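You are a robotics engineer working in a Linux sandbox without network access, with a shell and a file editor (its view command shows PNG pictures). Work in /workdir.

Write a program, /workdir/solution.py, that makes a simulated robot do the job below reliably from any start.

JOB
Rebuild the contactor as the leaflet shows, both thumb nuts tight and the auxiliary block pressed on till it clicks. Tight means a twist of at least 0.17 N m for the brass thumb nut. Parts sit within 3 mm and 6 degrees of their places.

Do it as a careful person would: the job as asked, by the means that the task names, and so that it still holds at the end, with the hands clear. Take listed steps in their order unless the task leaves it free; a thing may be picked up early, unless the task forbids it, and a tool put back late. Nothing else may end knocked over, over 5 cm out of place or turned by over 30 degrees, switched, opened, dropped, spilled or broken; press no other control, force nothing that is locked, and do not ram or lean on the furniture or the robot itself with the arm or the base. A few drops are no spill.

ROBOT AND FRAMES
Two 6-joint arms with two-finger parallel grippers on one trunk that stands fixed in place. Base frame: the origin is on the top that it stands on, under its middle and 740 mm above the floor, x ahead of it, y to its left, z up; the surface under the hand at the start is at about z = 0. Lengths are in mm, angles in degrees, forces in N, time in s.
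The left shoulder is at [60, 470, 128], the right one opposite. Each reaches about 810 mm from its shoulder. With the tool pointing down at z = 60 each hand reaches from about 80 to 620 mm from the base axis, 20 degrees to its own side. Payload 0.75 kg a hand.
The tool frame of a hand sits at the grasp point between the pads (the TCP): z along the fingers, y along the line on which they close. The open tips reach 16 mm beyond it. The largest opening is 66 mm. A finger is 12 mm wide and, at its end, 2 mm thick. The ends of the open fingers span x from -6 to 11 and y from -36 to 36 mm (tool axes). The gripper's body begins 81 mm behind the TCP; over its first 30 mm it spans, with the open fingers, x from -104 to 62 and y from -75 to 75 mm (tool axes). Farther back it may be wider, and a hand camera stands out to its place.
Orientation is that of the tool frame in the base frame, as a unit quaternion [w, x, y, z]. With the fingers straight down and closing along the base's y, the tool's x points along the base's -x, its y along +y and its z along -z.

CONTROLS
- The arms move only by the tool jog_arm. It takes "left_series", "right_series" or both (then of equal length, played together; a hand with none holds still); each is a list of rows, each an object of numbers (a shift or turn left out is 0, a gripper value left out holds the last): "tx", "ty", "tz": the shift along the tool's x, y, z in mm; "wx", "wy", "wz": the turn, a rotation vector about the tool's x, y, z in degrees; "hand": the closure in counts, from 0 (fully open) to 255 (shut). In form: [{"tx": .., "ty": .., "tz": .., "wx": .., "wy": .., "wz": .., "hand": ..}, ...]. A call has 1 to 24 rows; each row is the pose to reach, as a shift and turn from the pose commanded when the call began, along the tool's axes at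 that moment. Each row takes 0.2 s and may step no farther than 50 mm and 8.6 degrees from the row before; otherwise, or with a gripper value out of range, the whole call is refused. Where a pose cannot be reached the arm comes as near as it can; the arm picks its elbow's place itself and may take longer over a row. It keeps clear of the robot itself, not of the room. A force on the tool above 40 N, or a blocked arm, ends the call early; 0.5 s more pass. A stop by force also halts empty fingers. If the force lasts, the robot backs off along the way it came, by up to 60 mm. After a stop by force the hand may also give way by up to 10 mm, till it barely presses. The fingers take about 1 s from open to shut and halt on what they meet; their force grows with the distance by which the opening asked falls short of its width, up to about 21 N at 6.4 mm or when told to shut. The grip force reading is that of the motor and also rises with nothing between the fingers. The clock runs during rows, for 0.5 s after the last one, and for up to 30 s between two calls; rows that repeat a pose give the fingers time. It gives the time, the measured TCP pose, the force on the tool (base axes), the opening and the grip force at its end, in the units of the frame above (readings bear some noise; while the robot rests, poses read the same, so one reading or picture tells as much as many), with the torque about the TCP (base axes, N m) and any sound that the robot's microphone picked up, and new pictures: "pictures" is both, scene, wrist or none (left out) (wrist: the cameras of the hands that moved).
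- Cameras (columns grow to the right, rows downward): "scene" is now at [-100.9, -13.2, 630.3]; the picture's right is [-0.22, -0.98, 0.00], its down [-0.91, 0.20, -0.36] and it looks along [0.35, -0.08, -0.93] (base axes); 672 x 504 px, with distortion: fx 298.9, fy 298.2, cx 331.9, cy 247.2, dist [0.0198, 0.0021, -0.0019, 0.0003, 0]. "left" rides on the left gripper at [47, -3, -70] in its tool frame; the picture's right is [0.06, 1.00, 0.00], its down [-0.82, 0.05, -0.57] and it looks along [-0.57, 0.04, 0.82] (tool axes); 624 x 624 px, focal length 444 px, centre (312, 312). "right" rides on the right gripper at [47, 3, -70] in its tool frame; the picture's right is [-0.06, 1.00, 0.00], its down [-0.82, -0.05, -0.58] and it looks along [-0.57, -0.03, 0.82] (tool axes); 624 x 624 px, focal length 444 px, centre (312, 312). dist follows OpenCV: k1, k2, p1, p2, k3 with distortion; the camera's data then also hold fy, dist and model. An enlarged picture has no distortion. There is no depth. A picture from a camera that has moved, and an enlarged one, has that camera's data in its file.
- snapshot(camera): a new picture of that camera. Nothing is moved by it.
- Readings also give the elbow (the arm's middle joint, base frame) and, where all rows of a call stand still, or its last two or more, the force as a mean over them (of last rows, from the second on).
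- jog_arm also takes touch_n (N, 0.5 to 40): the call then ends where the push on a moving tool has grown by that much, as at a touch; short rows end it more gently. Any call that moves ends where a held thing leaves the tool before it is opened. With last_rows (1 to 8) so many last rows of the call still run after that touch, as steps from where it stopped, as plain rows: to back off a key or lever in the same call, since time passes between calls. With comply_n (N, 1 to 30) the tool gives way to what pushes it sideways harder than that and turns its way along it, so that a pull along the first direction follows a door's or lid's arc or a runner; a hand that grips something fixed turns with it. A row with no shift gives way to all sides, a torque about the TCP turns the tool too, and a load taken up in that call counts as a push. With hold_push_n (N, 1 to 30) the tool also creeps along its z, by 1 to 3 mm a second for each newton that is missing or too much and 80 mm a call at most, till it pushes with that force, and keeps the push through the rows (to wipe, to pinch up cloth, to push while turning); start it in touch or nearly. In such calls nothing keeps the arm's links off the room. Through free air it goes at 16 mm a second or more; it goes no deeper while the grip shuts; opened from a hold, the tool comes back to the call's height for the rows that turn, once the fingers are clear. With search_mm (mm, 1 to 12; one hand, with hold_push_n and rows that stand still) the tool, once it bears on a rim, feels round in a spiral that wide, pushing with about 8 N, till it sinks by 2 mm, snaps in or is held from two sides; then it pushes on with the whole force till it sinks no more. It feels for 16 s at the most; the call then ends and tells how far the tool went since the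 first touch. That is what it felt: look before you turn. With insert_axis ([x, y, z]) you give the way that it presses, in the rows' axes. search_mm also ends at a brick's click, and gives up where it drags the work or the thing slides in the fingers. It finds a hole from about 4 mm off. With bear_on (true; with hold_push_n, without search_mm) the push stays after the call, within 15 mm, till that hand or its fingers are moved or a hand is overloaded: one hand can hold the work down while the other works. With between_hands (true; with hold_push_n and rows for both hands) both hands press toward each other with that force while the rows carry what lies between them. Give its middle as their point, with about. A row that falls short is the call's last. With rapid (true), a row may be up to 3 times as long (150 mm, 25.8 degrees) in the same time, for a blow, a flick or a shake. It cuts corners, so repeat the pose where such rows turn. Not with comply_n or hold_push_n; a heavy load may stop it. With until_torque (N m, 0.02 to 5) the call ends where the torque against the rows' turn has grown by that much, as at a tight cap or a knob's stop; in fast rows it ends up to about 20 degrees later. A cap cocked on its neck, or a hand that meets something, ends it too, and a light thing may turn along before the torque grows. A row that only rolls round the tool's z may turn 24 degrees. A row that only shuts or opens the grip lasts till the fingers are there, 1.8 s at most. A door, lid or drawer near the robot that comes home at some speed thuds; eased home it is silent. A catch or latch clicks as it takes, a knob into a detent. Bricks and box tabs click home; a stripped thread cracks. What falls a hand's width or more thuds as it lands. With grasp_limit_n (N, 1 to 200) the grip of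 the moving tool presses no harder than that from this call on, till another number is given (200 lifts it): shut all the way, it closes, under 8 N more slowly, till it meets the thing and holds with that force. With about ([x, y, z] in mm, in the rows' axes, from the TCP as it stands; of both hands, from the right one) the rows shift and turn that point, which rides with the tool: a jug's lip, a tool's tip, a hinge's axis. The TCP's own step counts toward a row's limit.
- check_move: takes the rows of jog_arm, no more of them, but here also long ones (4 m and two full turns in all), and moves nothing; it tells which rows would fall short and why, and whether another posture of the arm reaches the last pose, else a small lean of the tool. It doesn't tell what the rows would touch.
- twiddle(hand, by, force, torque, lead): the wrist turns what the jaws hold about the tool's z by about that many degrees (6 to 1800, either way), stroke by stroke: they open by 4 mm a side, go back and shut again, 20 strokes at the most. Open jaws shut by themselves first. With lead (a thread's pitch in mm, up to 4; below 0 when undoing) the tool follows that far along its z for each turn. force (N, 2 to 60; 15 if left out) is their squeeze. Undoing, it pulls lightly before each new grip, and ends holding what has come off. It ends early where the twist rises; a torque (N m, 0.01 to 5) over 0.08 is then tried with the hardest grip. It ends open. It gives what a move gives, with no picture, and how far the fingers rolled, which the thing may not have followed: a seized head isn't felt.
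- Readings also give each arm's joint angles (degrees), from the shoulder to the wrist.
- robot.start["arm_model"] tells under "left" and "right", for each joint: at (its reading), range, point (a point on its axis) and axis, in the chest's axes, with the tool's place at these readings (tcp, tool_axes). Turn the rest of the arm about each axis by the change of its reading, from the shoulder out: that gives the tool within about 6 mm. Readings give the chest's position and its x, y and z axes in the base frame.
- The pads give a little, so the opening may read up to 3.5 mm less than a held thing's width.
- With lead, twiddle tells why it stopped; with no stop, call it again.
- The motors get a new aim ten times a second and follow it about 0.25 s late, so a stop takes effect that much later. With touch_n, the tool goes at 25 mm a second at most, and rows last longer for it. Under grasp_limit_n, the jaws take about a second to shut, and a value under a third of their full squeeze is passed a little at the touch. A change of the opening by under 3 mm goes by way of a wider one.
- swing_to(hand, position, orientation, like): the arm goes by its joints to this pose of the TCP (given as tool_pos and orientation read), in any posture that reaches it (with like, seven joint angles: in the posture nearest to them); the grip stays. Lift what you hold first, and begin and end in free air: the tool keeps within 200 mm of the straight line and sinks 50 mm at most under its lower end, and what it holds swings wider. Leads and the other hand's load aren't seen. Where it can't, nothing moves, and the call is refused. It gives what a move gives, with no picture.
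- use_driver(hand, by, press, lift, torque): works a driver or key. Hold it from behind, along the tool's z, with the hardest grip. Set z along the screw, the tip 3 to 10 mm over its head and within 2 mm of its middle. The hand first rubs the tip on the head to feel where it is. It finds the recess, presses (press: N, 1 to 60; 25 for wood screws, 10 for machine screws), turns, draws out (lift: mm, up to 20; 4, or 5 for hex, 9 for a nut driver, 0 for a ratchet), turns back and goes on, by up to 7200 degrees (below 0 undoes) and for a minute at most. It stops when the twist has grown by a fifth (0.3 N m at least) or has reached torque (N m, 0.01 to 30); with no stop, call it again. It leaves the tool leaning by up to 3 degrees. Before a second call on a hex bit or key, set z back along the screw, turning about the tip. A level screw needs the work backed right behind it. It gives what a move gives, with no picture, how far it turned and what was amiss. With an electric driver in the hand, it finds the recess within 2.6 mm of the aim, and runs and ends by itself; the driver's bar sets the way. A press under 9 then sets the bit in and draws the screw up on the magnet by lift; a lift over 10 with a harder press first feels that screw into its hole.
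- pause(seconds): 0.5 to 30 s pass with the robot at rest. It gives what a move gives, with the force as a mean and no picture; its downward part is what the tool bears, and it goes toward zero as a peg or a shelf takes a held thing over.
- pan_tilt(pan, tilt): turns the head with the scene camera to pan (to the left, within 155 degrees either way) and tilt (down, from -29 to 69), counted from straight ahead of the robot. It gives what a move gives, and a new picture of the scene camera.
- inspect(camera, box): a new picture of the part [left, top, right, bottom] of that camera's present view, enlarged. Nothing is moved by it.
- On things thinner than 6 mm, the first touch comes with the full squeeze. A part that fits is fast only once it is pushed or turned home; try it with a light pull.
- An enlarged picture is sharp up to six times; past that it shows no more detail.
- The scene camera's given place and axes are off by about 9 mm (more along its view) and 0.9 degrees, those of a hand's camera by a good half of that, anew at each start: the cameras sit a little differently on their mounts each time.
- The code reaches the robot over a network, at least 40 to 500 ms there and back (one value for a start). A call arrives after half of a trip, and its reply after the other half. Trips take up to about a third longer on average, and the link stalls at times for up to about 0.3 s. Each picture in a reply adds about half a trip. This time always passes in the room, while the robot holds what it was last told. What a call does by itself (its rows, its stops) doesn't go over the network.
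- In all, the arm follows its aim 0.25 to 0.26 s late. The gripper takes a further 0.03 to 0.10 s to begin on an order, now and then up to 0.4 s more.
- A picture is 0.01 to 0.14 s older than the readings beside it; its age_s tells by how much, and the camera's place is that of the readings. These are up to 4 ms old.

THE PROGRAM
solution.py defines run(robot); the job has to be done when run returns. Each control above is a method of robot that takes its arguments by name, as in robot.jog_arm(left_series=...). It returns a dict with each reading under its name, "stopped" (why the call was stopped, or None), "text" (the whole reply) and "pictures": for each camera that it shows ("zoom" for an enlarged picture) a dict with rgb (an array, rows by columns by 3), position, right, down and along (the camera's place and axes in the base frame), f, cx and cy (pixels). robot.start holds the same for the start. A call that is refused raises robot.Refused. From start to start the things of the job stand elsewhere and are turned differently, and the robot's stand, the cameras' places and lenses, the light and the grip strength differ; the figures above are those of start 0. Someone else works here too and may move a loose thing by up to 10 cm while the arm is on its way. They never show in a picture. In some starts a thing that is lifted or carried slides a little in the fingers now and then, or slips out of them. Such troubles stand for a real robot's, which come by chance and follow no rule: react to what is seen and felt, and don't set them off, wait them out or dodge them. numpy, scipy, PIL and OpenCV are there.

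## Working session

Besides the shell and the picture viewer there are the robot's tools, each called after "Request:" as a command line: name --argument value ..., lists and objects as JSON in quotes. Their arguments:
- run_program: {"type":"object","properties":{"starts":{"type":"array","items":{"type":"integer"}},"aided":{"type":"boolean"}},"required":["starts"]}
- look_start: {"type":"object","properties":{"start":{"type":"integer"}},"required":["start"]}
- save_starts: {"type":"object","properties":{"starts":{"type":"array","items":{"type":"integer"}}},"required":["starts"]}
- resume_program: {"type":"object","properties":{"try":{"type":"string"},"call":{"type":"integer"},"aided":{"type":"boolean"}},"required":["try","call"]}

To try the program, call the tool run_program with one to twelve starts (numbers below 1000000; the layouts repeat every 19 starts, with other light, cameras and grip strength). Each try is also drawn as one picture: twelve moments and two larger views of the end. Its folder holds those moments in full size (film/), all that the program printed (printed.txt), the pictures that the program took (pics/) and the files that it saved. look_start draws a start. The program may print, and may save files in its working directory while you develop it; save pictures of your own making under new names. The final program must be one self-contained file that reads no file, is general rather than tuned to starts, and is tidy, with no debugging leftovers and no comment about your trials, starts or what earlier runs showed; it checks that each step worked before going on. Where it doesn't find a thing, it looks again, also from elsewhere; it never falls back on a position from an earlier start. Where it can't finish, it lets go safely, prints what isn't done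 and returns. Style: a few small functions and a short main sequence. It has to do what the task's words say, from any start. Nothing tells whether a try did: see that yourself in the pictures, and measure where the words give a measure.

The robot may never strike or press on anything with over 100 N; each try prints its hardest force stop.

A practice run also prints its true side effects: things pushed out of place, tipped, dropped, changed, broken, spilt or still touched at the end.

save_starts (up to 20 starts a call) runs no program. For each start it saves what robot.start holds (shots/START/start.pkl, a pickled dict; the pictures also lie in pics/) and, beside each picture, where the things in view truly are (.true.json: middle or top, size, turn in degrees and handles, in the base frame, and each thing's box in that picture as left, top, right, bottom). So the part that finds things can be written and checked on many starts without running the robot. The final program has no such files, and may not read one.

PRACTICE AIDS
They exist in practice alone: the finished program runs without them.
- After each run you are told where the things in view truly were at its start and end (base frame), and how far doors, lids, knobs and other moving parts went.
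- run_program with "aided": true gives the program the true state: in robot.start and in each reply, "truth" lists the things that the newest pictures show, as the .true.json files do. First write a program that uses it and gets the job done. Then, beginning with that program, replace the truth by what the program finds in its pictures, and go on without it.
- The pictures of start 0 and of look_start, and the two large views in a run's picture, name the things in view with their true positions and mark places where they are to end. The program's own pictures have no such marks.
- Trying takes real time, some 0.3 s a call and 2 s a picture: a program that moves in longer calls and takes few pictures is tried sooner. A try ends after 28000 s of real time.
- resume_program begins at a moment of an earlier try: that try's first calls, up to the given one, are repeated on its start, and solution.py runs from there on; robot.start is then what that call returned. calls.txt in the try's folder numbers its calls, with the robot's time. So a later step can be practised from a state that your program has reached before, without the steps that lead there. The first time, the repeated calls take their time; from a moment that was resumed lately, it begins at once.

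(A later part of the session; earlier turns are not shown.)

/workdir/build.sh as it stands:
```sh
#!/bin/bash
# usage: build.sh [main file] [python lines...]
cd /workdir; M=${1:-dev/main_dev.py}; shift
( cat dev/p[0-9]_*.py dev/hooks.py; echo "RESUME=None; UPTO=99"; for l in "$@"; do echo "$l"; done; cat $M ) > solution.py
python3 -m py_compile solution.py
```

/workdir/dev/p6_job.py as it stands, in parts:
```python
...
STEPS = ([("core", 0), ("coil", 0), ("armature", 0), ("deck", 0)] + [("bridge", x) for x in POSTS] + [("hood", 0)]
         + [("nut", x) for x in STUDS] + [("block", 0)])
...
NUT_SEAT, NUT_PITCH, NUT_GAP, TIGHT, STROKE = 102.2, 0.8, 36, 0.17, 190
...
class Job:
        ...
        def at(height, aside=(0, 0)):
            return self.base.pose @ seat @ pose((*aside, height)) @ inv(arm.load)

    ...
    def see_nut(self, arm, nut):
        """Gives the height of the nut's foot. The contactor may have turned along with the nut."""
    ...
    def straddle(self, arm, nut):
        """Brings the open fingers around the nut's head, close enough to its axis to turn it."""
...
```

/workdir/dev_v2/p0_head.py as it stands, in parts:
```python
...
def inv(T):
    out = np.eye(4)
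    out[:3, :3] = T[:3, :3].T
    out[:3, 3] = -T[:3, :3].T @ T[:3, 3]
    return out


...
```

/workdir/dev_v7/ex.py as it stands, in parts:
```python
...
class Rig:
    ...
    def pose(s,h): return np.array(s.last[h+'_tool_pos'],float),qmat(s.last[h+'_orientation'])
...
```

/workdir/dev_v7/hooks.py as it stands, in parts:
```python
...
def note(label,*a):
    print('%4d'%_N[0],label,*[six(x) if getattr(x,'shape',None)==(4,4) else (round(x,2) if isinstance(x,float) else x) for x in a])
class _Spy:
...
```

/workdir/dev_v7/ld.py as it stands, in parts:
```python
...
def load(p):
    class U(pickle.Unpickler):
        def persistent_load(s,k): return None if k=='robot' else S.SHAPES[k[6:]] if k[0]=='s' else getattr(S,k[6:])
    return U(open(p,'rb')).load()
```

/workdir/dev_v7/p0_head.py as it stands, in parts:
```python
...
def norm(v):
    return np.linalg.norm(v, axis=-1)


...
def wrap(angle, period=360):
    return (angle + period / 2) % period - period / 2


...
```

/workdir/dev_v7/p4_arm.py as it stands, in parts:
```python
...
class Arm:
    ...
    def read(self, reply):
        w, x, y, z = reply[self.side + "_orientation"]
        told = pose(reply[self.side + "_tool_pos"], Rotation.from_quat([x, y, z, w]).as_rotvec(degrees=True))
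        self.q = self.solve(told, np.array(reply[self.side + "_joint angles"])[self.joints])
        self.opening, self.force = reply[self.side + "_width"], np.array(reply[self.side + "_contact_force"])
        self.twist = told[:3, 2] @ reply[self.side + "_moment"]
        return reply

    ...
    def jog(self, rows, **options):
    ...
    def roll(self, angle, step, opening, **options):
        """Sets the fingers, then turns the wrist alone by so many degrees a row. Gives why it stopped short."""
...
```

```bash
cd /workdir; for s in 24 20 22; do echo == $s; grep -E " wrung " runs/036_start$s/printed.txt | head -32 | awk '{printf "%s:%d/%s/%s ", $1,$3,$4,$5} END{print ""}'; done; grep -E " wrung " runs/036_start24/printed.txt | tail -40 | awk '{printf "%s:%d/%s/%s ", $1,$3,$4,$5} END{print ""}'; grep -E " nut \[" runs/036_start24/printed.txt | sed -n 5,22p | cut -c1-200
```

```text
== 24
626:189/-0.07/22.6 628:189/-0.06/22.9 630:189/-0.09/23.1 633:189/-0.09/22.8 635:189/-0.1/22.5 637:189/-0.08/22.4 640:189/-0.13/22.5 647:188/-0.11/23.0 649:189/-0.07/23.0 652:189/-0.06/23.1 654:189/-0.1/22.5 656:84/0.21/22.7 660:27/-0.21/22.7 664:28/-0.2/22.6 668:28/-0.23/22.9 694:28/-0.17/22.8 698:28/-0.19/22.8 702:27/-0.21/22.7 706:28/-0.18/22.9 710:28/-0.19/23.0 714:27/-0.19/22.8 718:27/-0.21/22.9 730:27/-0.15/22.6 734:28/-0.15/22.7 775:14/0.17/22.5 779:27/-0.16/22.8 786:28/-0.15/22.8 796:28/-0.16/22.7 800:28/-0.15/22.6 804:27/-0.15/22.4 808:28/-0.13/22.6 819:28/-0.14/22.6 
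== 20
580:189/-0.09/22.7 589:188/-0.05/22.8 597:189/-0.07/23.1 600:188/-0.09/22.8 602:189/-0.09/22.7 604:189/-0.07/22.5 607:189/-0.07/22.8 609:189/-0.04/23.0 611:189/-0.08/22.6 614:189/-0.1/22.3 621:188/-0.05/22.8 629:87/0.23/22.7 642:28/-0.26/22.8 650:27/-0.18/22.8 661:27/-0.17/22.7 665:27/0.16/22.7 669:27/-0.19/22.8 673:27/-0.22/22.9 677:28/-0.19/22.2 782:189/-0.07/23.0 784:189/-0.05/23.2 791:189/-0.09/23.0 794:189/-0.1/22.5 796:188/-0.07/22.9 798:189/-0.09/22.7 801:189/-0.09/23.1 803:189/-0.05/23.3 805:189/-0.1/22.7 808:188/-0.08/22.9 810:189/-0.06/22.8 812:86/0.21/22.7 816:27/0.12/22.8 
== 22
624:189/-0.07/22.5 626:188/-0.06/22.3 628:188/-0.09/22.5 631:189/-0.09/23.0 633:189/-0.1/22.8 635:189/-0.09/22.4 638:189/-0.06/22.3 640:189/-0.07/22.6 642:189/-0.08/22.5 645:189/-0.07/22.6 647:189/-0.03/22.6 649:77/0.16/22.2 653:13/0.22/22.7 657:28/-0.18/22.5 661:28/-0.15/22.3 673:27/-0.34/23.0 790:189/-0.04/22.3 792:189/-0.08/22.5 794:189/-0.06/22.6 797:188/-0.07/22.7 799:189/-0.06/22.9 805:189/-0.04/22.4 808:189/-0.06/22.4 810:188/-0.07/22.5 812:189/-0.08/22.8 815:189/-0.06/22.6 817:188/-0.06/22.8 819:81/0.19/22.5 823:9/0.24/22.2 827:28/-0.28/22.8 831:28/-0.34/22.7 835:27/-0.35/22.5 
1326:27/-0.19/22.4 1362:41/0.15/22.7 1373:28/-0.18/22.6 1377:28/-0.19/22.8 1381:27/-0.14/22.7 1385:27/-0.12/22.7 1389:27/-0.18/22.6 1393:28/-0.16/22.3 1397:28/-0.17/22.3 1401:28/-0.11/22.7 1405:28/-0.11/22.6 1409:28/-0.09/22.7 1413:28/-0.15/22.7 1417:27/-0.19/22.7 1454:42/0.11/23.1 1465:28/-0.13/22.7 1469:28/-0.2/22.7 1473:28/-0.15/22.6 1477:28/-0.18/22.9 1481:27/-0.17/22.6 1485:28/-0.14/22.6 1489:27/-0.15/22.3 1493:27/-0.18/22.6 1497:27/-0.17/22.4 1501:27/-0.22/22.7 1505:28/-0.22/22.6 1509:28/-0.23/22.5 1545:44/0.11/22.8 1564:27/-0.19/22.7 1571:27/-0.2/22.6 1581:28/-0.21/22.8 1585:28/-0.19/23.1 1589:27/-0.18/22.6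 1593:27/-0.18/22.6 1597:27/-0.18/22.7 1601:27/-0.16/22.5 1605:27/-0.14/22.6 1609:28/-0.11/22.8 1613:27/-0.13/22.5 1617:27/-0.19/22.6 
 639 nut [-45.72  -0.38 104.65   0.     0.     0.06] [ 0.49 -0.54 -1.96 -0.06 -0.02  4.61] [-0.28 -0.21  0.5   0.03 -0.3   0.23]
 646 nut [-45.65  -0.36 104.32   0.     0.     0.06] [ 0.23 -0.16  0.06 -0.19 -0.27 -0.07] [-0.05  0.07  0.77  0.07 -0.15  0.15]
 651 nut [-45.6   -0.42 103.55   0.     0.     0.06] [-0.3   0.39  0.72 -0.2  -0.56  1.82] [-0.14 -0.05  0.71  0.08 -0.24  0.05]
 658 nut [-45.65  -0.45 102.48   0.     0.     0.06] [ 0.19 -0.64  0.24 -0.1  -0.69  3.73] [-0.03  0.07 -0.1   0.15  0.02 -0.16]
 663 nut [-45.65  -0.46 102.41   0.     0.     0.05] [ 0.87 -0.29  0.15 -0.04 -0.62  4.64] [-0.04  0.02 -0.    0.05  0.02 -0.31]
 667 nut [-45.69  -0.49 102.39   0.     0.     0.05] [ 0.63 -0.25  0.12 -0.02 -0.74  5.33] [-0.09  0.05 -0.03  0.16 -0.03 -0.57]
 671 nut [-45.71  -0.48 102.39   0.     0.     0.05] [ 1.47  0.23  0.13 -0.09 -0.53  6.38] [-0.08  0.02  0.01 -0.01  0.15 -0.2 ]
 674 nut [-45.75  -0.44 102.21   0.     0.     0.05] [-0.21  0.64  3.39 -0.13 -0.67  1.1 ] [-0.28 -0.11  0.35  0.13 -0.18 -0.23]
 683 nut [-45.65  -0.48 102.33   0.     0.     0.05] [-0.51 -0.16  3.   -0.17 -0.35 -0.43] [-0.13 -0.81 -0.43  0.1   0.14 -0.93]
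 693 nut [-45.76  -0.4  102.11   0.     0.     0.05] [ 0.51 -0.08  0.88  0.04 -0.19  0.21] [ 0.34 -0.53 -0.31  0.11  0.44 -0.16]
 697 nut [-45.75  -0.37 102.09   0.     0.     0.05] [ 0.64  0.32 -0.09  0.06 -0.2   0.96] [ 0.27 -0.51 -0.16  0.06  0.16 -0.39]
 701 nut [-45.72  -0.42 102.23   0.     0.     0.05] [ 0.91 -0.03 -0.71  0.16  0.02  1.94] [ 0.24 -0.41 -0.18  0.22  0.14 -0.09]
 705 nut [-45.63  -0.49 102.4    0.     0.     0.05] [ 0.97  0.38 -1.    0.11  0.17  2.84] [ 0.19 -0.3  -0.26  0.16  0.25 -0.26]
 709 nut [-45.7   -0.49 102.38   0.     0.     0.05] [ 0.27  0.41 -1.47  0.05 -0.02  3.81] [ 0.22 -0.32 -0.19  0.17 -0.06 -0.1 ]
 713 nut [-45.72  -0.47 102.41   0.     0.     0.05] [ 0.92  0.21 -2.06  0.13  0.19  4.9 ] [ 0.24 -0.2  -0.2   0.15  0.08  0.1 ]
 717 nut [-45.73  -0.52 102.46   0.     0.     0.05] [ 0.47  0.45 -2.39  0.02  0.1   5.92] [ 0.19 -0.17 -0.17  0.1  -0.1   0.07]
 721 nut [-45.8   -0.36 102.2    0.     0.     0.05] [ 0.96  0.76 -2.65  0.1   0.17  7.58] [ 0.08 -0.11 -0.25  0.3   0.08 -0.  ]
 729 nut [-45.65  -0.42 102.39   0.     0.     0.05] [ 0.37 -0.35  1.42 -0.02  0.01  0.  ] [-0.23 -0.13 -0.57  0.05 -0.03 -0.03]
```

```bash
cd /workdir; cat /tmp/l.py; grep -E "STOPPED|TEXT" runs/036_start24/printed.txt | cut -c6-200 | sed 's/[0-9.]\+/N/g' | sort | uniq -c | sort -rn | head; grep -E "STOPPED" runs/036_start2[0-4]/printed.txt | cut -c1-200 | head -30
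```

```text
import pickle,sys,numpy as np
np.set_printoptions(suppress=True,linewidth=200,precision=2)
L=pickle.load(open(sys.argv[1]+'/log.pkl','rb'))
for n in range(int(sys.argv[2]),int(sys.argv[3])+1):
    name,kw,r=L[n-1]
    side='left' if 'left_series' in kw else 'right' if 'right_series' in kw else None
    if side:
        rows=kw[side+'_series']
        print(n,side,len(rows),np.array([rows[-1].get(k,0) for k in ('tx','ty','tz','wx','wy','wz')]),rows[-1].get('hand'),'pos',np.array(r[side+'_tool_pos']),'F',np.array(r[side+'_contact_force']),'w',r[side+'_width'],r[side+'_finger_force'],'t',r['time'])
    else: print(n,name)
     10 TEXT every row is in reach
     10 STOPPED jog_arm stopped in row N (left hand): the torque grew by the amount asked; the commanded pose is now the measured one
runs/036_start20/printed.txt: 629 STOPPED jog_arm stopped in row 11 (left hand): the torque grew by the amount asked; the commanded pose is now the measured one
runs/036_start20/printed.txt: 665 STOPPED jog_arm stopped in row 4 (left hand): the torque grew by the amount asked; the commanded pose is now the measured one
runs/036_start20/printed.txt: 812 STOPPED jog_arm stopped in row 11 (right hand): the torque grew by the amount asked; the commanded pose is now the measured one
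runs/036_start20/printed.txt: 816 STOPPED jog_arm stopped in row 4 (right hand): the torque grew by the amount asked; the commanded pose is now the measured one
runs/036_start21/printed.txt: 709 STOPPED jog_arm stopped in row 10 (left hand): the torque grew by the amount asked; the commanded pose is now the measured one
runs/036_start21/printed.txt: 713 STOPPED jog_arm stopped in row 4 (left hand): the torque grew by the amount asked; the commanded pose is now the measured one
runs/036_start21/printed.txt: 853 STOPPED jog_arm stopped in row 11 (left hand): the torque grew by the amount asked; the commanded pose is now the measured one
runs/036_start21/printed.txt: 857 STOPPED jog_arm stopped in row 4 (left hand): the torque grew by the amount asked; the commanded pose is now the measured one
runs/036_start22/printed.txt: 649 STOPPED jog_arm stopped in row 10 (left hand): the torque grew by the amount asked; the commanded pose is now the measured one
runs/036_start22/printed.txt: 653 STOPPED jog_arm stopped in row 4 (left hand): the torque grew by the amount asked; the commanded pose is now the measured one
runs/036_start22/printed.txt: 819 STOPPED jog_arm stopped in row 11 (left hand): the torque grew by the amount asked; the commanded pose is now the measured one
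runs/036_start22/printed.txt: 823 STOPPED jog_arm stopped in row 3 (left hand): the torque grew by the amount asked; the commanded pose is now the measured one
runs/036_start23/printed.txt: 686 STOPPED jog_arm stopped in row 9 (right hand): the torque grew by the amount asked; the commanded pose is now the measured one
runs/036_start23/printed.txt: 690 STOPPED jog_arm stopped in row 4 (right hand): the torque grew by the amount asked; the commanded pose is now the measured one
runs/036_start23/printed.txt: 813 STOPPED jog_arm stopped in row 11 (left hand): the torque grew by the amount asked; the commanded pose is now the measured one
runs/036_start23/printed.txt: 817 STOPPED jog_arm stopped in row 4 (left hand): the torque grew by the amount asked; the commanded pose is now the measured one
runs/036_start24/printed.txt: 656 STOPPED jog_arm stopped in row 11 (left hand): the torque grew by the amount asked; the commanded pose is now the measured one
runs/036_start24/printed.txt: 775 STOPPED jog_arm stopped in row 4 (left hand): the torque grew by the amount asked; the commanded pose is now the measured one
runs/036_start24/printed.txt: 885 STOPPED jog_arm stopped in row 4 (left hand): the torque grew by the amount asked; the commanded pose is now the measured one
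runs/036_start24/printed.txt: 975 STOPPED jog_arm stopped in row 7 (left hand): the torque grew by the amount asked; the commanded pose is now the measured one
runs/036_start24/printed.txt:1095 STOPPED jog_arm stopped in row 7 (left hand): the torque grew by the amount asked; the commanded pose is now the measured one
runs/036_start24/printed.txt:1196 STOPPED jog_arm stopped in row 4 (left hand): the torque grew by the amount asked; the commanded pose is now the measured one
runs/036_start24/printed.txt:1278 STOPPED jog_arm stopped in row 4 (left hand): the torque grew by the amount asked; the commanded pose is now the measured one
runs/036_start24/printed.txt:1362 STOPPED jog_arm stopped in row 8 (left hand): the torque grew by the amount asked; the commanded pose is now the measured one
runs/036_start24/printed.txt:1454 STOPPED jog_arm stopped in row 8 (left hand): the torque grew by the amount asked; the commanded pose is now the measured one
runs/036_start24/printed.txt:1545 STOPPED jog_arm stopped in row 8 (left hand): the torque grew by the amount asked; the commanded pose is now the measured one
```

```bash
cd /workdir; cat > dev/main_pad2.py <<'E'
def _rel(job,nut):
    tr=job.robot.snapshot(camera='scene').get('truth',[])
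    b=[t for t in tr if 'base' in t['name']]; n=[t for t in tr if 'nut' in t['name'] and norm(np.array(t['centre'][:2])-nut.pose[:2,3])<25]
    return (int(wrap(n[0]['yaw']-b[0]['yaw'])),int(b[0]['yaw']),[int(v) for v in b[0]['centre'][:2]]) if b and n else (0,0,0)
_run_down=Job.run_down
def run_down(job,arm,nut):
    job._put=_rel(job,nut)[0]; _run_down(job,arm,nut); note('DOWN',wrap(job._put-_rel(job,nut)[0]))
def stroke(job,arm,nut,label,turns,**kw):
    job.straddle(arm,nut); at=(inv(arm.pose)@nut.pose)[:3,3]
    start=arm.q[5]; aim=arm.q+arm.slack
    if label=='twiddle':
        r=arm.read(job.robot.twiddle(hand=arm.side,**kw)); st=r['stopped']; arm.slack=np.zeros(6); tw=-arm.twist
    else:
        st=arm.jog([dict(wz=t,hand=255.) for t in [0]+turns+turns[-1:]],**kw)['stopped']; tw=-arm.twist
        if not st: arm.slack=aim+(0,0,0,0,0,turns[-1]*arm.roll_sign)-arm.q
    w=arm.opening; went=abs(start-arm.q[5])
    arm.roll((start-arm.q[5])*arm.roll_sign,22,NUT_GAP)
    r=_rel(job,nut); job.see_nut(arm,nut); th=wrap(job._put-r[0])
    note('PAD',label,'x%.1f y%.1f tips%.1f'%(at[0],at[1],at[2]-16),'went %d'%went,kw.get('until_torque'),'T' if st else 'F','theta',th,'tw %.2f'%tw,w,r[1:])
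    return th
VARIANTS=[('base',[14.5,29],{}),('fast47',[23.5,47],{}),('fast70',[23.5,47,70],{}),('wait',[0,0,0,14.5,29],{}),('rapid',[55],dict(rapid=True)),('rapid2',[50,100],dict(rapid=True)),
          ('pump',[20,12,32,24,44,36,56],{}),('twiddle',None,dict(by=60,torque=0.25,force=60))]
def wrench(job,arm,nut):
    th=0
    for label,turns,kw in VARIANTS:
        try:
            for k in range(4): th=stroke(job,arm,nut,label,turns,**kw)
            if label in('base','fast47','fast70','rapid'):
                for lev in (0.17,0.21): th=stroke(job,arm,nut,label,turns,until_torque=lev,**kw)
        except Trouble as t:
            note('PAD',label,t)
            if 'refused' not in str(t): raise
            continue
        if label=='twiddle': break
        for _ in range(10):
            th=stroke(job,arm,nut,'undo',[-23.5,-47])
            if th<-3: break
        th=stroke(job,arm,nut,'seat',[10.*k for k in range(1,10)],until_torque=0.12)
Job.run_down=run_down; Job.wrench=wrench
STEPS[:]=[('deck',0),('hood',0),('nut',46)]
_run=run
def run(robot):
    robot=_Spy(robot)
    try:
        _run(robot)
    finally:
        _pk.dump(_LOG,open('log.pkl','wb'))
        print(' '*2500)
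E
./build.sh dev/main_pad2.py '_SAVE=False'
```

```text
(no output)
```

Request:
run_program --starts '[24,20,0]' --aided true

```text
start 24: the program ran to its end; ended at 1202 s after 688 calls; force stops 0; side effects: none; picture: runs/037_start24/film.png
truly, at the start (base frame, mm): contactor base middle [198.0, 31.0, 57.0], turned -70.0 degrees; iron core middle [29.0, 235.0, 28.0], turned -87.0 degrees; yellow coil middle [100.0, 224.0, 21.0], turned -101.0 degrees; red armature middle [177.0, 233.0, 31.0], turned -97.0 degrees; brown contact deck middle [83.0, -172.0, 16.0], turned -95.0 degrees; grey arc hood middle [172.0, -185.0, 25.0], turned -102.0 degrees; copper contact bridge middle [34.0, 331.0, 15.0], turned -88.0 degrees; copper contact bridge middle [106.0, 327.0, 15.0], turned -105.0 degrees; copper contact bridge middle [177.0, 323.0, 15.0], turned -84.0 degrees; brass thumb nut middle [66.0, -273.0, 18.0], turned -98.0 degrees; brass thumb nut middle [128.0, -282.0, 18.0], turned -98.0 degrees; white auxiliary block middle [208.0, -286.0, 27.0], turned -90.0 degrees; contactor leaflet middle [479.0, 94.0, 133.0], turned -100.0 degrees; magnet board middle [103.0, 279.0, 5.0], turned -93.0 degrees; housing board middle [146.0, -214.0, 9.0], turned -98.0 degrees
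truly, at the end (base frame, mm): contactor base middle [238.0, 79.0, 57.0], turned -99.0 degrees; iron core middle [29.0, 235.0, 28.0], turned -87.0 degrees; yellow coil middle [100.0, 224.0, 21.0], turned -101.0 degrees; red armature middle [177.0, 233.0, 31.0], turned -97.0 degrees; brown contact deck middle [238.0, 80.0, 76.0], turned -99.0 degrees; grey arc hood middle [238.0, 80.0, 94.0], turned -99.0 degrees; copper contact bridge middle [34.0, 331.0, 15.0], turned -88.0 degrees; copper contact bridge middle [106.0, 327.0, 15.0], turned -105.0 degrees; copper contact bridge middle [177.0, 323.0, 15.0], turned -84.0 degrees; brass thumb nut middle [231.0, 34.0, 109.0], turned -154.0 degrees; brass thumb nut middle [128.0, -282.0, 18.0], turned -98.0 degrees; white auxiliary block middle [208.0, -286.0, 27.0], turned -90.0 degrees; housing board middle [146.0, -214.0, 9.0], turned -98.0 degrees; magnet board middle [103.0, 279.0, 5.0], turned -93.0 degrees; contactor leaflet middle [479.0, 94.0, 133.0], turned -100.0 degrees

start 20: the program ran to its end; ended at 978 s after 566 calls; force stops 0; side effects: none; picture: runs/037_start20/film.png
truly, at the start (base frame, mm): contactor base middle [142.0, -1.0, 57.0], turned -71.0 degrees; iron core middle [-7.0, 213.0, 28.0], turned -86.0 degrees; yellow coil middle [65.0, 204.0, 21.0], turned -100.0 degrees; red armature middle [141.0, 215.0, 31.0], turned -96.0 degrees; brown contact deck middle [32.0, -191.0, 16.0], turned -106.0 degrees; grey arc hood middle [117.0, -220.0, 25.0], turned -113.0 degrees; copper contact bridge middle [-4.0, 309.0, 15.0], turned -87.0 degrees; copper contact bridge middle [68.0, 307.0, 15.0], turned -104.0 degrees; copper contact bridge middle [140.0, 305.0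, 15.0], turned -83.0 degrees; brass thumb nut middle [-3.0, -287.0, 18.0], turned -109.0 degrees; brass thumb nut middle [56.0, -307.0, 18.0], turned -109.0 degrees; white auxiliary block middle [134.0, -325.0, 27.0], turned -101.0 degrees; contactor leaflet middle [372.0, 110.0, 133.0], turned -89.0 degrees; magnet board middle [66.0, 259.0, 5.0], turned -92.0 degrees; housing board middle [86.0, -243.0, 9.0], turned -109.0 degrees
truly, at the end (base frame, mm): contactor base middle [152.0, 14.0, 57.0], turned -79.0 degrees; iron core middle [-7.0, 213.0, 28.0], turned -86.0 degrees; yellow coil middle [65.0, 204.0, 21.0], turned -100.0 degrees; red armature middle [141.0, 215.0, 31.0], turned -96.0 degrees; brown contact deck middle [153.0, 15.0, 76.0], turned -79.0 degrees; grey arc hood middle [152.0, 14.0, 94.0], turned -79.0 degrees; copper contact bridge middle [-4.0, 309.0, 15.0], turned -87.0 degrees; copper contact bridge middle [68.0, 307.0, 15.0], turned -104.0 degrees; copper contact bridge middle [140.0, 305.0, 15.0], turned -83.0 degrees; brass thumb nut middle [162.0, -31.0, 109.0], turned -159.0 degrees; brass thumb nut middle [56.0, -307.0, 18.0], turned -109.0 degrees; white auxiliary block middle [134.0, -324.0, 27.0], turned -101.0 degrees; housing board middle [86.0, -243.0, 9.0], turned -109.0 degrees; magnet board middle [66.0, 259.0, 5.0], turned -92.0 degrees; contactor leaflet middle [372.0, 110.0, 133.0], turned -89.0 degrees

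start 0: the program ran to its end; ended at 596 s after 311 calls; force stops 0; side effects: none; picture: runs/037_start0/film.png
truly, at the start (base frame, mm): contactor base middle [181.0, -48.0, 57.0], turned -88.0 degrees; iron core middle [18.0, 160.0, 28.0], turned -98.0 degrees; yellow coil middle [86.0, 135.0, 21.0], turned -112.0 degrees; red armature middle [163.0, 130.0, 31.0], turned -108.0 degrees; brown contact deck middle [12.0, -236.0, 16.0], turned -89.0 degrees; grey arc hood middle [102.0, -239.0, 25.0], turned -96.0 degrees; copper contact bridge middle [41.0, 253.0, 15.0], turned -99.0 degrees; copper contact bridge middle [111.0, 235.0, 15.0], turned -116.0 degrees; copper contact bridge middle [181.0, 218.0, 15.0], turned -95.0 degrees; brass thumb nut middle [7.0, -338.0, 18.0], turned -92.0 degrees; brass thumb nut middle [69.0, -340.0, 18.0], turned -92.0 degrees; white auxiliary block middle [149.0, -334.0, 27.0], turned -84.0 degrees; contactor leaflet middle [395.0, -181.0, 133.0], turned -87.0 degrees; magnet board middle [99.0, 189.0, 5.0], turned -104.0 degrees; housing board middle [79.0, -270.0, 9.0], turned -92.0 degrees
truly, at the end (base frame, mm): contactor base middle [181.0, -50.0, 57.0], turned -91.0 degrees; iron core middle [18.0, 160.0, 28.0], turned -98.0 degrees; yellow coil middle [86.0, 135.0, 21.0], turned -112.0 degrees; red armature middle [163.0, 130.0, 31.0], turned -108.0 degrees; brown contact deck middle [182.0, -50.0, 76.0], turned -91.0 degrees; grey arc hood middle [182.0, -51.0, 94.0], turned -91.0 degrees; copper contact bridge middle [41.0, 253.0, 15.0], turned -99.0 degrees; copper contact bridge middle [111.0, 235.0, 15.0], turned -116.0 degrees; copper contact bridge middle [181.0, 218.0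, 15.0], turned -95.0 degrees; brass thumb nut middle [7.0, -338.0, 18.0], turned -92.0 degrees; brass thumb nut middle [181.0, -96.0, 109.0], turned -118.0 degrees; white auxiliary block middle [149.0, -334.0, 27.0], turned -84.0 degrees; housing board middle [79.0, -270.0, 9.0], turned -92.0 degrees; magnet board middle [99.0, 189.0, 5.0], turned -104.0 degrees; contactor leaflet middle [395.0, -181.0, 133.0], turned -87.0 degrees
```

```bash
cd /workdir; for s in 24 20 0; do echo == $s; grep -E "PAD|DOWN|Mishap|Given|Error" runs/037_start$s/printed.txt | python3 -c "
import sys,re
last=None
for l in sys.stdin:
    w=l.split()
    if len(w)>9 and w[1]=='PAD' and 'theta' in w:
        if w[2]!=last: print('\n'+w[2],end=': ')
        last=w[2]; i=w.index('theta')
        print('%s%s(%s %s %s b%s)'%(w[i+1][:-2],'' if w[i-2]=='None' else '/'+w[i-2]+w[i-1],w[i+3],w[3],w[7],''.join(w[i+5:]).replace('(','').replace(')','').replace('[','').replace(']','')),end=' ')
    else: print('\n'+l.strip()[:200],end=''); last=None
print()
"; done
```

```text
== 24

248 DOWN 1.0
base: 9(0.18 x-0.4 28 b-70,200,32) 9(0.16 x0.2 28 b-71,200,33) 10(0.18 x-0.4 28 b-72,201,34) 11(0.11 x0.6 27 b-72,201,36) 11/0.17F(0.24 x-0.1 28 b-74,202,39) 12/0.21F(0.20 x-0.3 28 b-74,202,39) 
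undo: 7(-0.19 x0.3 45 b-74,202,39) -35(-0.12 x-0.1 45 b-75,202,39) 
seat: 7/0.12T(-0.10 x-0.7 66 b-75,202,39) 
fast47: 9(0.16 x0.2 46 b-79,207,45) 10(0.22 x0.4 45 b-81,210,49) 10(0.12 x1.3 46 b-81,210,49) 10(0.14 x1.0 46 b-82,209,48) 12/0.17F(0.17 x-0.4 45 b-83,210,51) 12/0.21F(0.08 x0.7 46 b-83,210,51) 
undo: 11(-0.23 x1.4 46 b-82,211,51) 11(-0.20 x-0.4 46 b-81,212,51) 6(-0.23 x0.4 45 b-81,212,51) -39(-0.08 x0.7 46 b-81,212,51) 
seat: 8/0.12T(-0.18 x0.9 71 b-82,213,52) 
fast70: 10(0.31 x0.4 68 b-85,218,57) 13(0.31 x-0.2 69 b-86,220,60) 13(0.12 x-0.5 69 b-87,224,64) 14(0.16 x0.1 68 b-87,224,64) 13/0.17F(0.07 x0.6 69 b-89,229,68) 14/0.21F(0.16 x-0.0 69 b-91,232,71) 
undo: 13(-0.10 x0.6 46 b-91,233,71) 14(-0.15 x1.5 46 b-90,233,71) 13(-0.13 x1.3 46 b-89,234,71) 13(-0.16 x-0.8 46 b-89,234,71) 9(-0.24 x-1.0 45 b-89,234,71) 0(-0.14 x-0.3 45 b-89,234,71) -47(-0.10 x0.4 46 b-89,233,71) 
seat: 7/0.12T(-0.15 x-0.5 79 b-91,234,71) 
wait: 7(0.22 x-0.6 28 b-92,234,72) 6(0.14 x-0.3 28 b-93,234,72) 7(0.12 x-0.1 28 b-93,234,71) 7(0.12 x0.9 27 b-93,234,71) 
undo: -20(-0.11 x-0.4 46 b-93,234,71) 
seat: -1/0.12T(-0.22 x-0.1 23 b-93,234,71) 
573 PAD rapid a move was refused (row 2 steps farther than a row can; nothing moved)
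573 PAD rapid2 a move was refused (row 2 steps farther than a row can; nothing moved)
pump: 5(0.16 x-0.5 55 b-93,234,71) 7(0.20 x0.0 55 b-94,235,73) 8(0.24 x-1.2 55 b-95,235,74) 8(0.13 x-0.0 55 b-95,235,74) 
undo: -24(-0.15 x1.3 46 b-95,235,74) 
seat: 3/0.12T(-0.20 x0.2 30 b-95,235,74) 
twiddle: 7(0.09 x-0.7 60 b-96,236,76) 8(0.06 x0.2 15 b-97,237,77) 8(-0.03 x0.3 6 b-97,236,77) 9(0.04 x0.2 59 b-99,238,79) 
== 20

292 DOWN -4.0
base: 4(0.19 x-0.6 27 b-73,140,-1) 6(0.19 x-0.7 28 b-73,140,-1) 8(0.16 x-0.3 28 b-73,141,-1) 8(0.23 x-1.0 27 b-73,140,-1) 8/0.17F(0.17 x-0.2 28 b-73,140,-1) 9/0.21F(0.11 x-0.4 28 b-73,140,-2) 
undo: -25(-0.10 x-1.0 46 b-73,140,-2) 
seat: 4/0.12T(-0.11 x-0.3 33 b-73,140,-2) 
fast47: 9(0.25 x-0.8 46 b-73,140,-2) 11(0.30 x-0.6 45 b-73,140,-2) 11(0.24 x0.1 45 b-73,140,-2) 12(0.20 x1.3 46 b-73,140,-2) 11/0.17F(0.16 x0.2 46 b-74,140,-2) 12/0.21F(0.14 x0.0 46 b-74,140,-2) 
undo: -13(-0.16 x0.1 47 b-74,140,-2) 
seat: 6/0.12T(-0.19 x-0.2 40 b-74,140,-2) 
fast70: 9(0.22 x0.7 69 b-74,140,-2) 9(0.20 x-0.0 69 b-74,140,-2) 10(0.19 x0.0 69 b-74,140,-2) 10(0.21 x-0.5 68 b-74,140,-2) 10/0.17F(0.18 x-0.5 69 b-74,140,-2) 11/0.21F(0.25 x-0.3 68 b-74,140,-2) 
undo: -11(-0.16 x0.4 46 b-74,140,-2) 
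seat: 5/0.12T(-0.16 x0.3 33 b-74,140,-2) 
wait: 7(0.24 x-0.2 27 b-74,140,-2) 8(0.20 x0.7 28 b-74,140,-2) 7(0.19 x0.6 28 b-75,140,-2) 8(0.20 x-0.5 28 b-75,139,-2) 
undo: -33(-0.16 x0.1 46 b-75,139,-2) 
seat: 3/0.12T(-0.20 x0.1 37 b-75,139,-2) 
443 PAD rapid a move was refused (row 2 steps farther than a row can; nothing moved)
443 PAD rapid2 a move was refused (row 2 steps farther than a row can; nothing moved)
pump: 10(0.27 x-0.8 54 b-76,140,-2) 15(0.09 x-0.6 55 b-78,144,6) 16(0.38 x0.4 55 b-83,150,12) 16(0.17 x0.2 54 b-83,150,12) 
undo: 16(-0.21 x0.8 46 b-82,151,12) 16(-0.21 x0.9 46 b-81,152,13) 16(-0.17 x1.5 46 b-80,152,13) 15(-0.13 x0.2 46 b-78,152,15) 15(-0.20 x0.7 46 b-78,152,15) -13(-0.16 x-0.5 46 b-77,152,15) 
seat: 1/0.12T(-0.22 x0.9 20 b-77,152,15) 
twiddle: 8(0.03 x1.0 59 b-78,152,15) 10(0.09 x1.1 59 b-78,152,15) 12(0.11 x1.2 58 b-78,152,14) 11(-0.06 x0.7 55 b-79,152,14) 
== 0

246 DOWN -2.0
base: 3(0.13 x0.2 27 b-89,181,-51) 5(0.13 x0.7 28 b-89,181,-51) 6(0.15 x0.4 28 b-89,181,-51) 6(0.15 x0.3 28 b-89,181,-51) 7/0.17F(0.11 x0.3 28 b-89,181,-52) 7/0.21F(0.16 x1.1 28 b-89,181,-52) 
undo: -22(-0.16 x0.9 46 b-89,181,-52) 
seat: 5/0.12T(-0.22 x0.7 30 b-89,181,-52) 
fast47: 10(0.26 x-0.3 45 b-90,181,-51) 10(0.23 x-0.3 45 b-90,181,-51) 11(0.22 x-1.2 46 b-90,181,-50) 11(0.12 x-0.4 46 b-90,181,-51) 12/0.17F(0.19 x-1.0 45 b-91,181,-50) 
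298 PAD fast47 a move was refused (row 1 steps farther than a row can; nothing moved)
298 PAD fast70 a move was refused (row 1 steps farther than a row can; nothing moved)
298 PAD wait a move was refused (row 1 steps farther than a row can; nothing moved)
298 PAD rapid a move was refused (row 1 steps farther than a row can; nothing moved)
298 PAD rapid2 a move was refused (row 1 steps farther than a row can; nothing moved)
298 PAD pump a move was refused (row 1 steps farther than a row can; nothing moved)
298 PAD twiddle a move was refused (row 1 steps farther than a row can; nothing moved)
```

```bash
cd /workdir; grep -E " nut \[" runs/037_start0/printed.txt | tail -5 | cut -c1-170
cat > /tmp/fr.py <<'E'
import pickle,sys,numpy as np
from scipy.spatial.transform import Rotation as R
for run in sys.argv[1:]:
    L=pickle.load(open(run+'/log.pkl','rb')); out={}
    for n,(name,kw,r) in enumerate(L):
        side='left' if 'left_series' in kw else 'right' if 'right_series' in kw else None
        if name!='jog_arm' or not side: continue
        rows=kw[side+'_series']
        if set(rows[-1])!={'wz','hand'} or r['stopped']: continue
        w,x,y,z=r[side+'_orientation']; tw=R.from_quat([x,y,z,w]).as_matrix()[:,2]@r[side+'_moment']
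        a=rows[-1]['wz']
        if a>150: out.setdefault((side,'fwd'),[]).append(tw)
        elif a<-150: out.setdefault((side,'back'),[]).append(tw)
        elif a<0: out.setdefault((side,'back short'),[]).append(tw)
    print(run[-7:],' '.join('%s-%s %.3f±%.3f(%d)'%(k[0][0],k[1],np.mean(v),np.std(v),len(v)) for k,v in sorted(out.items())))
E
python3 /tmp/fr.py runs/036_start* runs/037_start*; python3 - <<'E'
import pickle
L=pickle.load(open('/workdir/runs/036_start24/log.pkl','rb'))
print(L[659][2]['text']); print(L[659][2].keys())
E
```

```text
 282 nut [ 46.58  -1.35 102.72   0.     0.    -0.04] [ 0.31  0.38 -0.06 -0.28  0.55 12.07] [-0.1   0.07 -0.11  0.01  0.45  0.31]
 286 nut [ 46.51  -1.34 102.61   0.     0.    -0.04] [ 0.95  1.19 -0.12 -0.49  0.73 13.22] [-0.16  0.02 -0.11 -0.08  0.16  0.24]
 290 nut [ 46.58  -1.36 102.74   0.     0.    -0.04] [ 0.3   0.75 -0.04 -0.35  0.6  13.95] [-0.22  0.06 -0.13 -0.02  0.36  0.35]
 294 nut [ 46.59  -1.34 102.72   0.     0.    -0.04] [ 0.8   0.98 -0.23 -0.46  0.78 14.92] [-0.29  0.03 -0.09  0.04  0.06  0.08]
 298 nut [ 46.52  -1.3  102.59   0.     0.    -0.04] [ 1.31  0.51 -0.47 -0.41  0.75 16.36] [-0.25 -0.05  0.07  0.08 -0.05 -0.2 ]
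start19 r-back 0.058±0.013(22) r-back short 0.058±0.017(10) r-fwd -0.078±0.023(22)
start20 l-back 0.046±0.022(11) l-back short 0.047±0.009(8) l-fwd -0.074±0.017(11) r-back 0.046±0.021(11) r-back short 0.069±0.029(5) r-fwd -0.076±0.017(11)
start21 l-back 0.047±0.019(22) l-back short 0.048±0.019(10) l-fwd -0.072±0.014(22)
start22 l-back 0.045±0.018(22) l-back short 0.041±0.025(10) l-fwd -0.068±0.017(22)
start23 l-back 0.043±0.021(11) l-back short 0.064±0.019(5) l-fwd -0.078±0.014(11) r-back 0.029±0.027(11) r-back short 0.056±0.031(5) r-fwd -0.064±0.015(11)
start24 l-back 0.059±0.016(11) l-back short 0.061±0.022(130) l-fwd -0.086±0.021(11)
start26 l-back 0.065±0.026(11) l-back short 0.068±0.027(5) l-fwd -0.082±0.027(11) r-back 0.047±0.020(11) r-back short 0.062±0.025(5) r-fwd -0.085±0.021(11)
start27 l-back 0.044±0.014(11) l-back short 0.046±0.019(5) l-fwd -0.093±0.015(11) r-back 0.045±0.016(11) r-back short 0.023±0.021(5) r-fwd -0.065±0.020(11)
_start0 r-back 0.050±0.022(11) r-back short 0.065±0.032(14) r-fwd -0.092±0.022(11)
start20 r-back 0.051±0.025(11) r-back short 0.075±0.055(46) r-fwd -0.067±0.019(11)
start24 r-back 0.051±0.020(11) r-back short 0.085±0.056(51) r-fwd -0.080±0.022(11)
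time: 975.2
left_tool_pos: [181.6, 75.0, 123.0]
left_orientation: [-0.007, -0.463, 0.886, 0.003]
left_contact_force: [-1.5, 0.0, -0.2]
left_moment: [-0.03, 0.01, 0.21]
left_width: 22.7
left_finger_force: 21.3
left_joint angles: [72.5, 13.1, 0.0, 93.1, 0.9, 74.0, 127.3]
left_elbow: [99.2, 350.1, 406.2]
right_tool_pos: [185.5, -261.1, 199.3]
right_orientation: [-0.016, 0.725, -0.689, -0.013]
right_contact_force: [0.8, 0.8, -0.2]
right_moment: [0.0, -0.01, 0.02]
right_width: 65.9
right_finger_force: 0.0
right_joint angles: [58.1, -22.9, 0.0, 118.4, 1.0, 82.5, -34.9]
right_elbow: [27.8, -523.9, 428.2]
left joints allow a turn about the tool's z of: [300.0, -40.0]
chest position: [0.1, -0.1, 128.1]
chest axes: [[1.0, 0.0, 0.0], [0.0, 1.0, 0.0], [0.0, 0.0, 1.0]]
head pan, tilt: [0.0, 67.9]
dict_keys(['stopped', 'text', 'time', 'left_tool_pos', 'left_orientation', 'left_contact_force', 'left_moment', 'left_width', 'left_finger_force', 'left_joint angles', 'left_elbow', 'right_tool_pos', 'right_orientation', 'right_contact_force', 'right_moment', 'right_width', 'right_finger_force', 'right_joint angles', 'right_elbow', "left joints allow a turn about the tool's z of", 'chest position', 'chest axes', 'head pan, tilt'])
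```

```bash
cd /workdir; awk '$1>=535 && $1<=680' runs/036_start27/printed.txt | grep -E "seen|load|fit|sink" | awk '{ if ($2=="sink") {last=$0} else { if (last!="") print last; last=""; print } }' | grep -vE "fit base" | cut -c1-150 | head -70
```

```text
 536   sink [ 0.93 -0.13 -0.17  0.26  0.09 -0.06] 0 [-0.9 -0.4  1.5] False
 541    fit nut 0.73 [-0.67  0.02  0.22  0.12  0.47 -0.47] sd [0.14 0.09 0.14 0.42 0.33 1.21] 0.1s
 541    fit nut 0.73 [-0.67  0.02  0.22  0.12  0.47 -0.47] sd [0.14 0.09 0.14 0.42 0.33 1.21] 0.2s
 541 load 22.4 [-0.57 -0.13 -0.53 -0.29  0.37  0.54]
 547    fit nut 0.8 [-0.1  -0.02  0.1   0.13 -0.03 -0.1 ] sd [0.14 0.09 0.14 0.41 0.29 1.2 ] 0.0s
 547    fit nut 0.8 [-0.1  -0.02  0.1   0.13 -0.04 -0.08] sd [0.14 0.09 0.14 0.42 0.29 1.2 ] 0.2s
 547 load 22.4 [-0.48 -0.21 -0.64 -0.41  0.34  0.66]
 556   sink [-0.75  0.19 -1.38 -0.29 -0.45  0.24] 2.0 [2.  1.3 7.5] False
 557    fit nut 0.79 [-1.01 -0.07  0.61 -0.25  3.39 -0.22] sd [0.15 0.09 0.13 0.4  0.26 1.2 ] 0.0s
 557    fit nut 0.8 [-1.03 -0.09  0.61 -0.33  3.44 -0.18] sd [0.16 0.09 0.14 0.4  0.27 1.22] 0.3s
 557 load 22.3 [-0.97 -0.18 -1.15 -0.14  3.74  0.83]
 557 seen [-1.24  0.61  3.44  0.13  3.02 -0.45]
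 562    fit nut 0.81 [ 0.11  0.1  -0.05  0.41 -0.02  0.08] sd [0.15 0.08 0.13 0.37 0.26 1.19] 0.1s
 562    fit nut 0.81 [ 0.12  0.1  -0.05  0.39 -0.04  0.08] sd [0.15 0.08 0.13 0.38 0.26 1.2 ] 0.3s
 562 load 22.3 [-1.06 -0.25 -1.08 -0.56  3.71  0.84]
 573   sink [-0.1   0.04 -3.09  0.12 -0.19 -0.  ] 1.97 [-0.2  0.1  5.8] False
 574    fit nut 0.79 [-0.16 -0.06  0.05 -0.34  0.31  0.12] sd [0.16 0.09 0.14 0.39 0.28 1.23] 0.1s
 574    fit nut 0.79 [-0.15 -0.06  0.04 -0.27  0.3   0.15] sd [0.16 0.09 0.14 0.38 0.27 1.23] 0.3s
 574 load 22.3 [-1.04 -0.17 -1.14 -0.26  4.03  0.65]
 574 seen [-0.67 -0.13  5.49 -0.38  0.19  0.08]
 578    fit nut 0.82 [ 0.2  -0.04 -0.13 -0.05 -0.16  0.06] sd [0.16 0.08 0.13 0.38 0.27 1.22] 0.1s
 578    fit nut 0.82 [ 0.2  -0.04 -0.13 -0.05 -0.16  0.06] sd [0.16 0.08 0.13 0.38 0.27 1.22] 0.3s
 578 load 22.3 [-1.13 -0.2  -0.98 -0.22  3.86  0.58]
 597   sink [-1.18 -0.4  -3.68 -0.13 -0.19  0.12] 3.94 [1.8 2.  7.3] False
 598    fit nut 0.8 [-0.29 -0.01  0.16 -0.04  0.69 -0.3 ] sd [0.16 0.09 0.14 0.39 0.27 1.21] 0.1s
 598    fit nut 0.8 [-0.21 -0.01  0.1   0.02  0.58 -0.61] sd [0.16 0.09 0.14 0.39 0.27 1.22] 0.3s
 598 load 22.3 [-1.17 -0.19 -1.14 -0.12  4.56  0.87]
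 598 seen [ 0.14  0.54  6.22  0.14  0.55 -0.33]
 602    fit nut 0.82 [ 0.21  0.02 -0.16  0.09 -0.15  0.03] sd [0.16 0.09 0.14 0.38 0.26 1.19] 0.1s
 602    fit nut 0.82 [ 0.16  0.01 -0.11  0.06 -0.09 -0.15] sd [0.16 0.09 0.14 0.39 0.26 1.19] 0.3s
 602 load 22.3 [-1.27 -0.22 -0.94 -0.22  4.4   0.86]
 615   sink [-1.04  0.43 -3.12 -0.29 -0.28  0.08] 3.22 [-0.4  1.2  7.7] False
 616    fit nut 0.8 [-0.55  0.06  0.3  -0.01  1.74  0.1 ] sd [0.17 0.09 0.14 0.38 0.26 1.23] 0.1s
 616    fit nut 0.8 [-0.64  0.03  0.36 -0.16  1.98  0.22] sd [0.17 0.09 0.14 0.38 0.26 1.24] 0.3s
 616 load 22.4 [-1.51 -0.16 -1.19 -0.24  6.14  0.76]
 616 seen [-0.47 -0.25  5.9   0.21  1.43  0.19]
 620    fit nut 0.8 [ 0.12 -0.06 -0.1  -0.05  0.06  0.24] sd [0.17 0.09 0.14 0.37 0.26 1.23] 0.1s
 620    fit nut 0.8 [ 0.12 -0.06 -0.09 -0.05  0.04  0.27] sd [0.17 0.09 0.14 0.37 0.26 1.23] 0.3s
 620 load 22.3 [-1.62 -0.2  -1.06 -0.24  6.2   0.51]
 638   sink [-0.98  0.22 -3.64 -0.02 -0.11  0.21] 4.86 [1.  0.5 6.6] False
 639    fit nut 0.8 [-0.57  0.05  0.3  -0.11  1.67 -0.06] sd [0.18 0.09 0.14 0.39 0.25 1.23] 0.1s
 639    fit nut 0.8 [-0.57  0.05  0.3  -0.08  1.67 -0.05] sd [0.18 0.09 0.14 0.39 0.25 1.23] 0.3s
 639 load 22.4 [-1.82 -0.11 -1.31 -0.13  7.86  0.54]
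 639 seen [ 0.25  0.46  6.41 -0.07  1.64 -0.06]
 642    fit nut 0.8 [ 0.14 -0.04 -0.11  0.08  0.05 -0.06] sd [0.18 0.09 0.13 0.37 0.25 1.24] 0.1s
 642    fit nut 0.8 [ 0.13 -0.04 -0.11  0.05  0.05 -0.03] sd [0.17 0.09 0.13 0.37 0.25 1.24] 0.3s
 642 load 22.3 [-1.93 -0.18 -1.16 -0.19  7.91  0.62]
 658   sink [-1.06 -0.23 -2.52  0.05 -0.14  0.33] 3.02 [-0.6  0.4  8.7] False
 659    fit nut 0.75 [-0.65  0.1   0.27  0.31  1.87 -0.24] sd [0.2  0.09 0.14 0.39 0.25 1.29] 0.1s
 659    fit nut 0.76 [-0.96  0.14  0.5   0.43  2.2  -0.11] sd [0.2  0.09 0.14 0.39 0.25 1.27] 0.3s
 659 load 22.5 [-2.14 -0.21 -1.38 -0.44  9.78  0.93]
 659 seen [-1.69  0.06  0.3   0.38  1.7  -0.73]
 663    fit nut 0.76 [ 1.34 -0.71  0.38 -0.72 -1.62 -0.27] sd [0.17 0.11 0.19 0.41 0.35 1.28] 0.1s
 663    fit nut 0.76 [ 1.55 -0.87  0.63 -1.09 -1.81 -0.32] sd [0.16 0.12 0.18 0.41 0.33 1.26] 0.3s
 669    fit nut 0.84 [-0.98  0.28 -0.09 -0.   -0.03 -0.  ] sd [0.1  0.05 0.22 0.1  0.11 0.04] 0.1s
 679   sink [ 0.12 -0.14  0.77  0.11  0.02 -0.02] 0 [0.  0.9 1.7] False
 680    fit nut 0.72 [ 0.1  -0.07  0.1   0.   -0.01 -0.  ] sd [0.08 0.05 0.15 0.1  0.11 0.03] 0.1s
```

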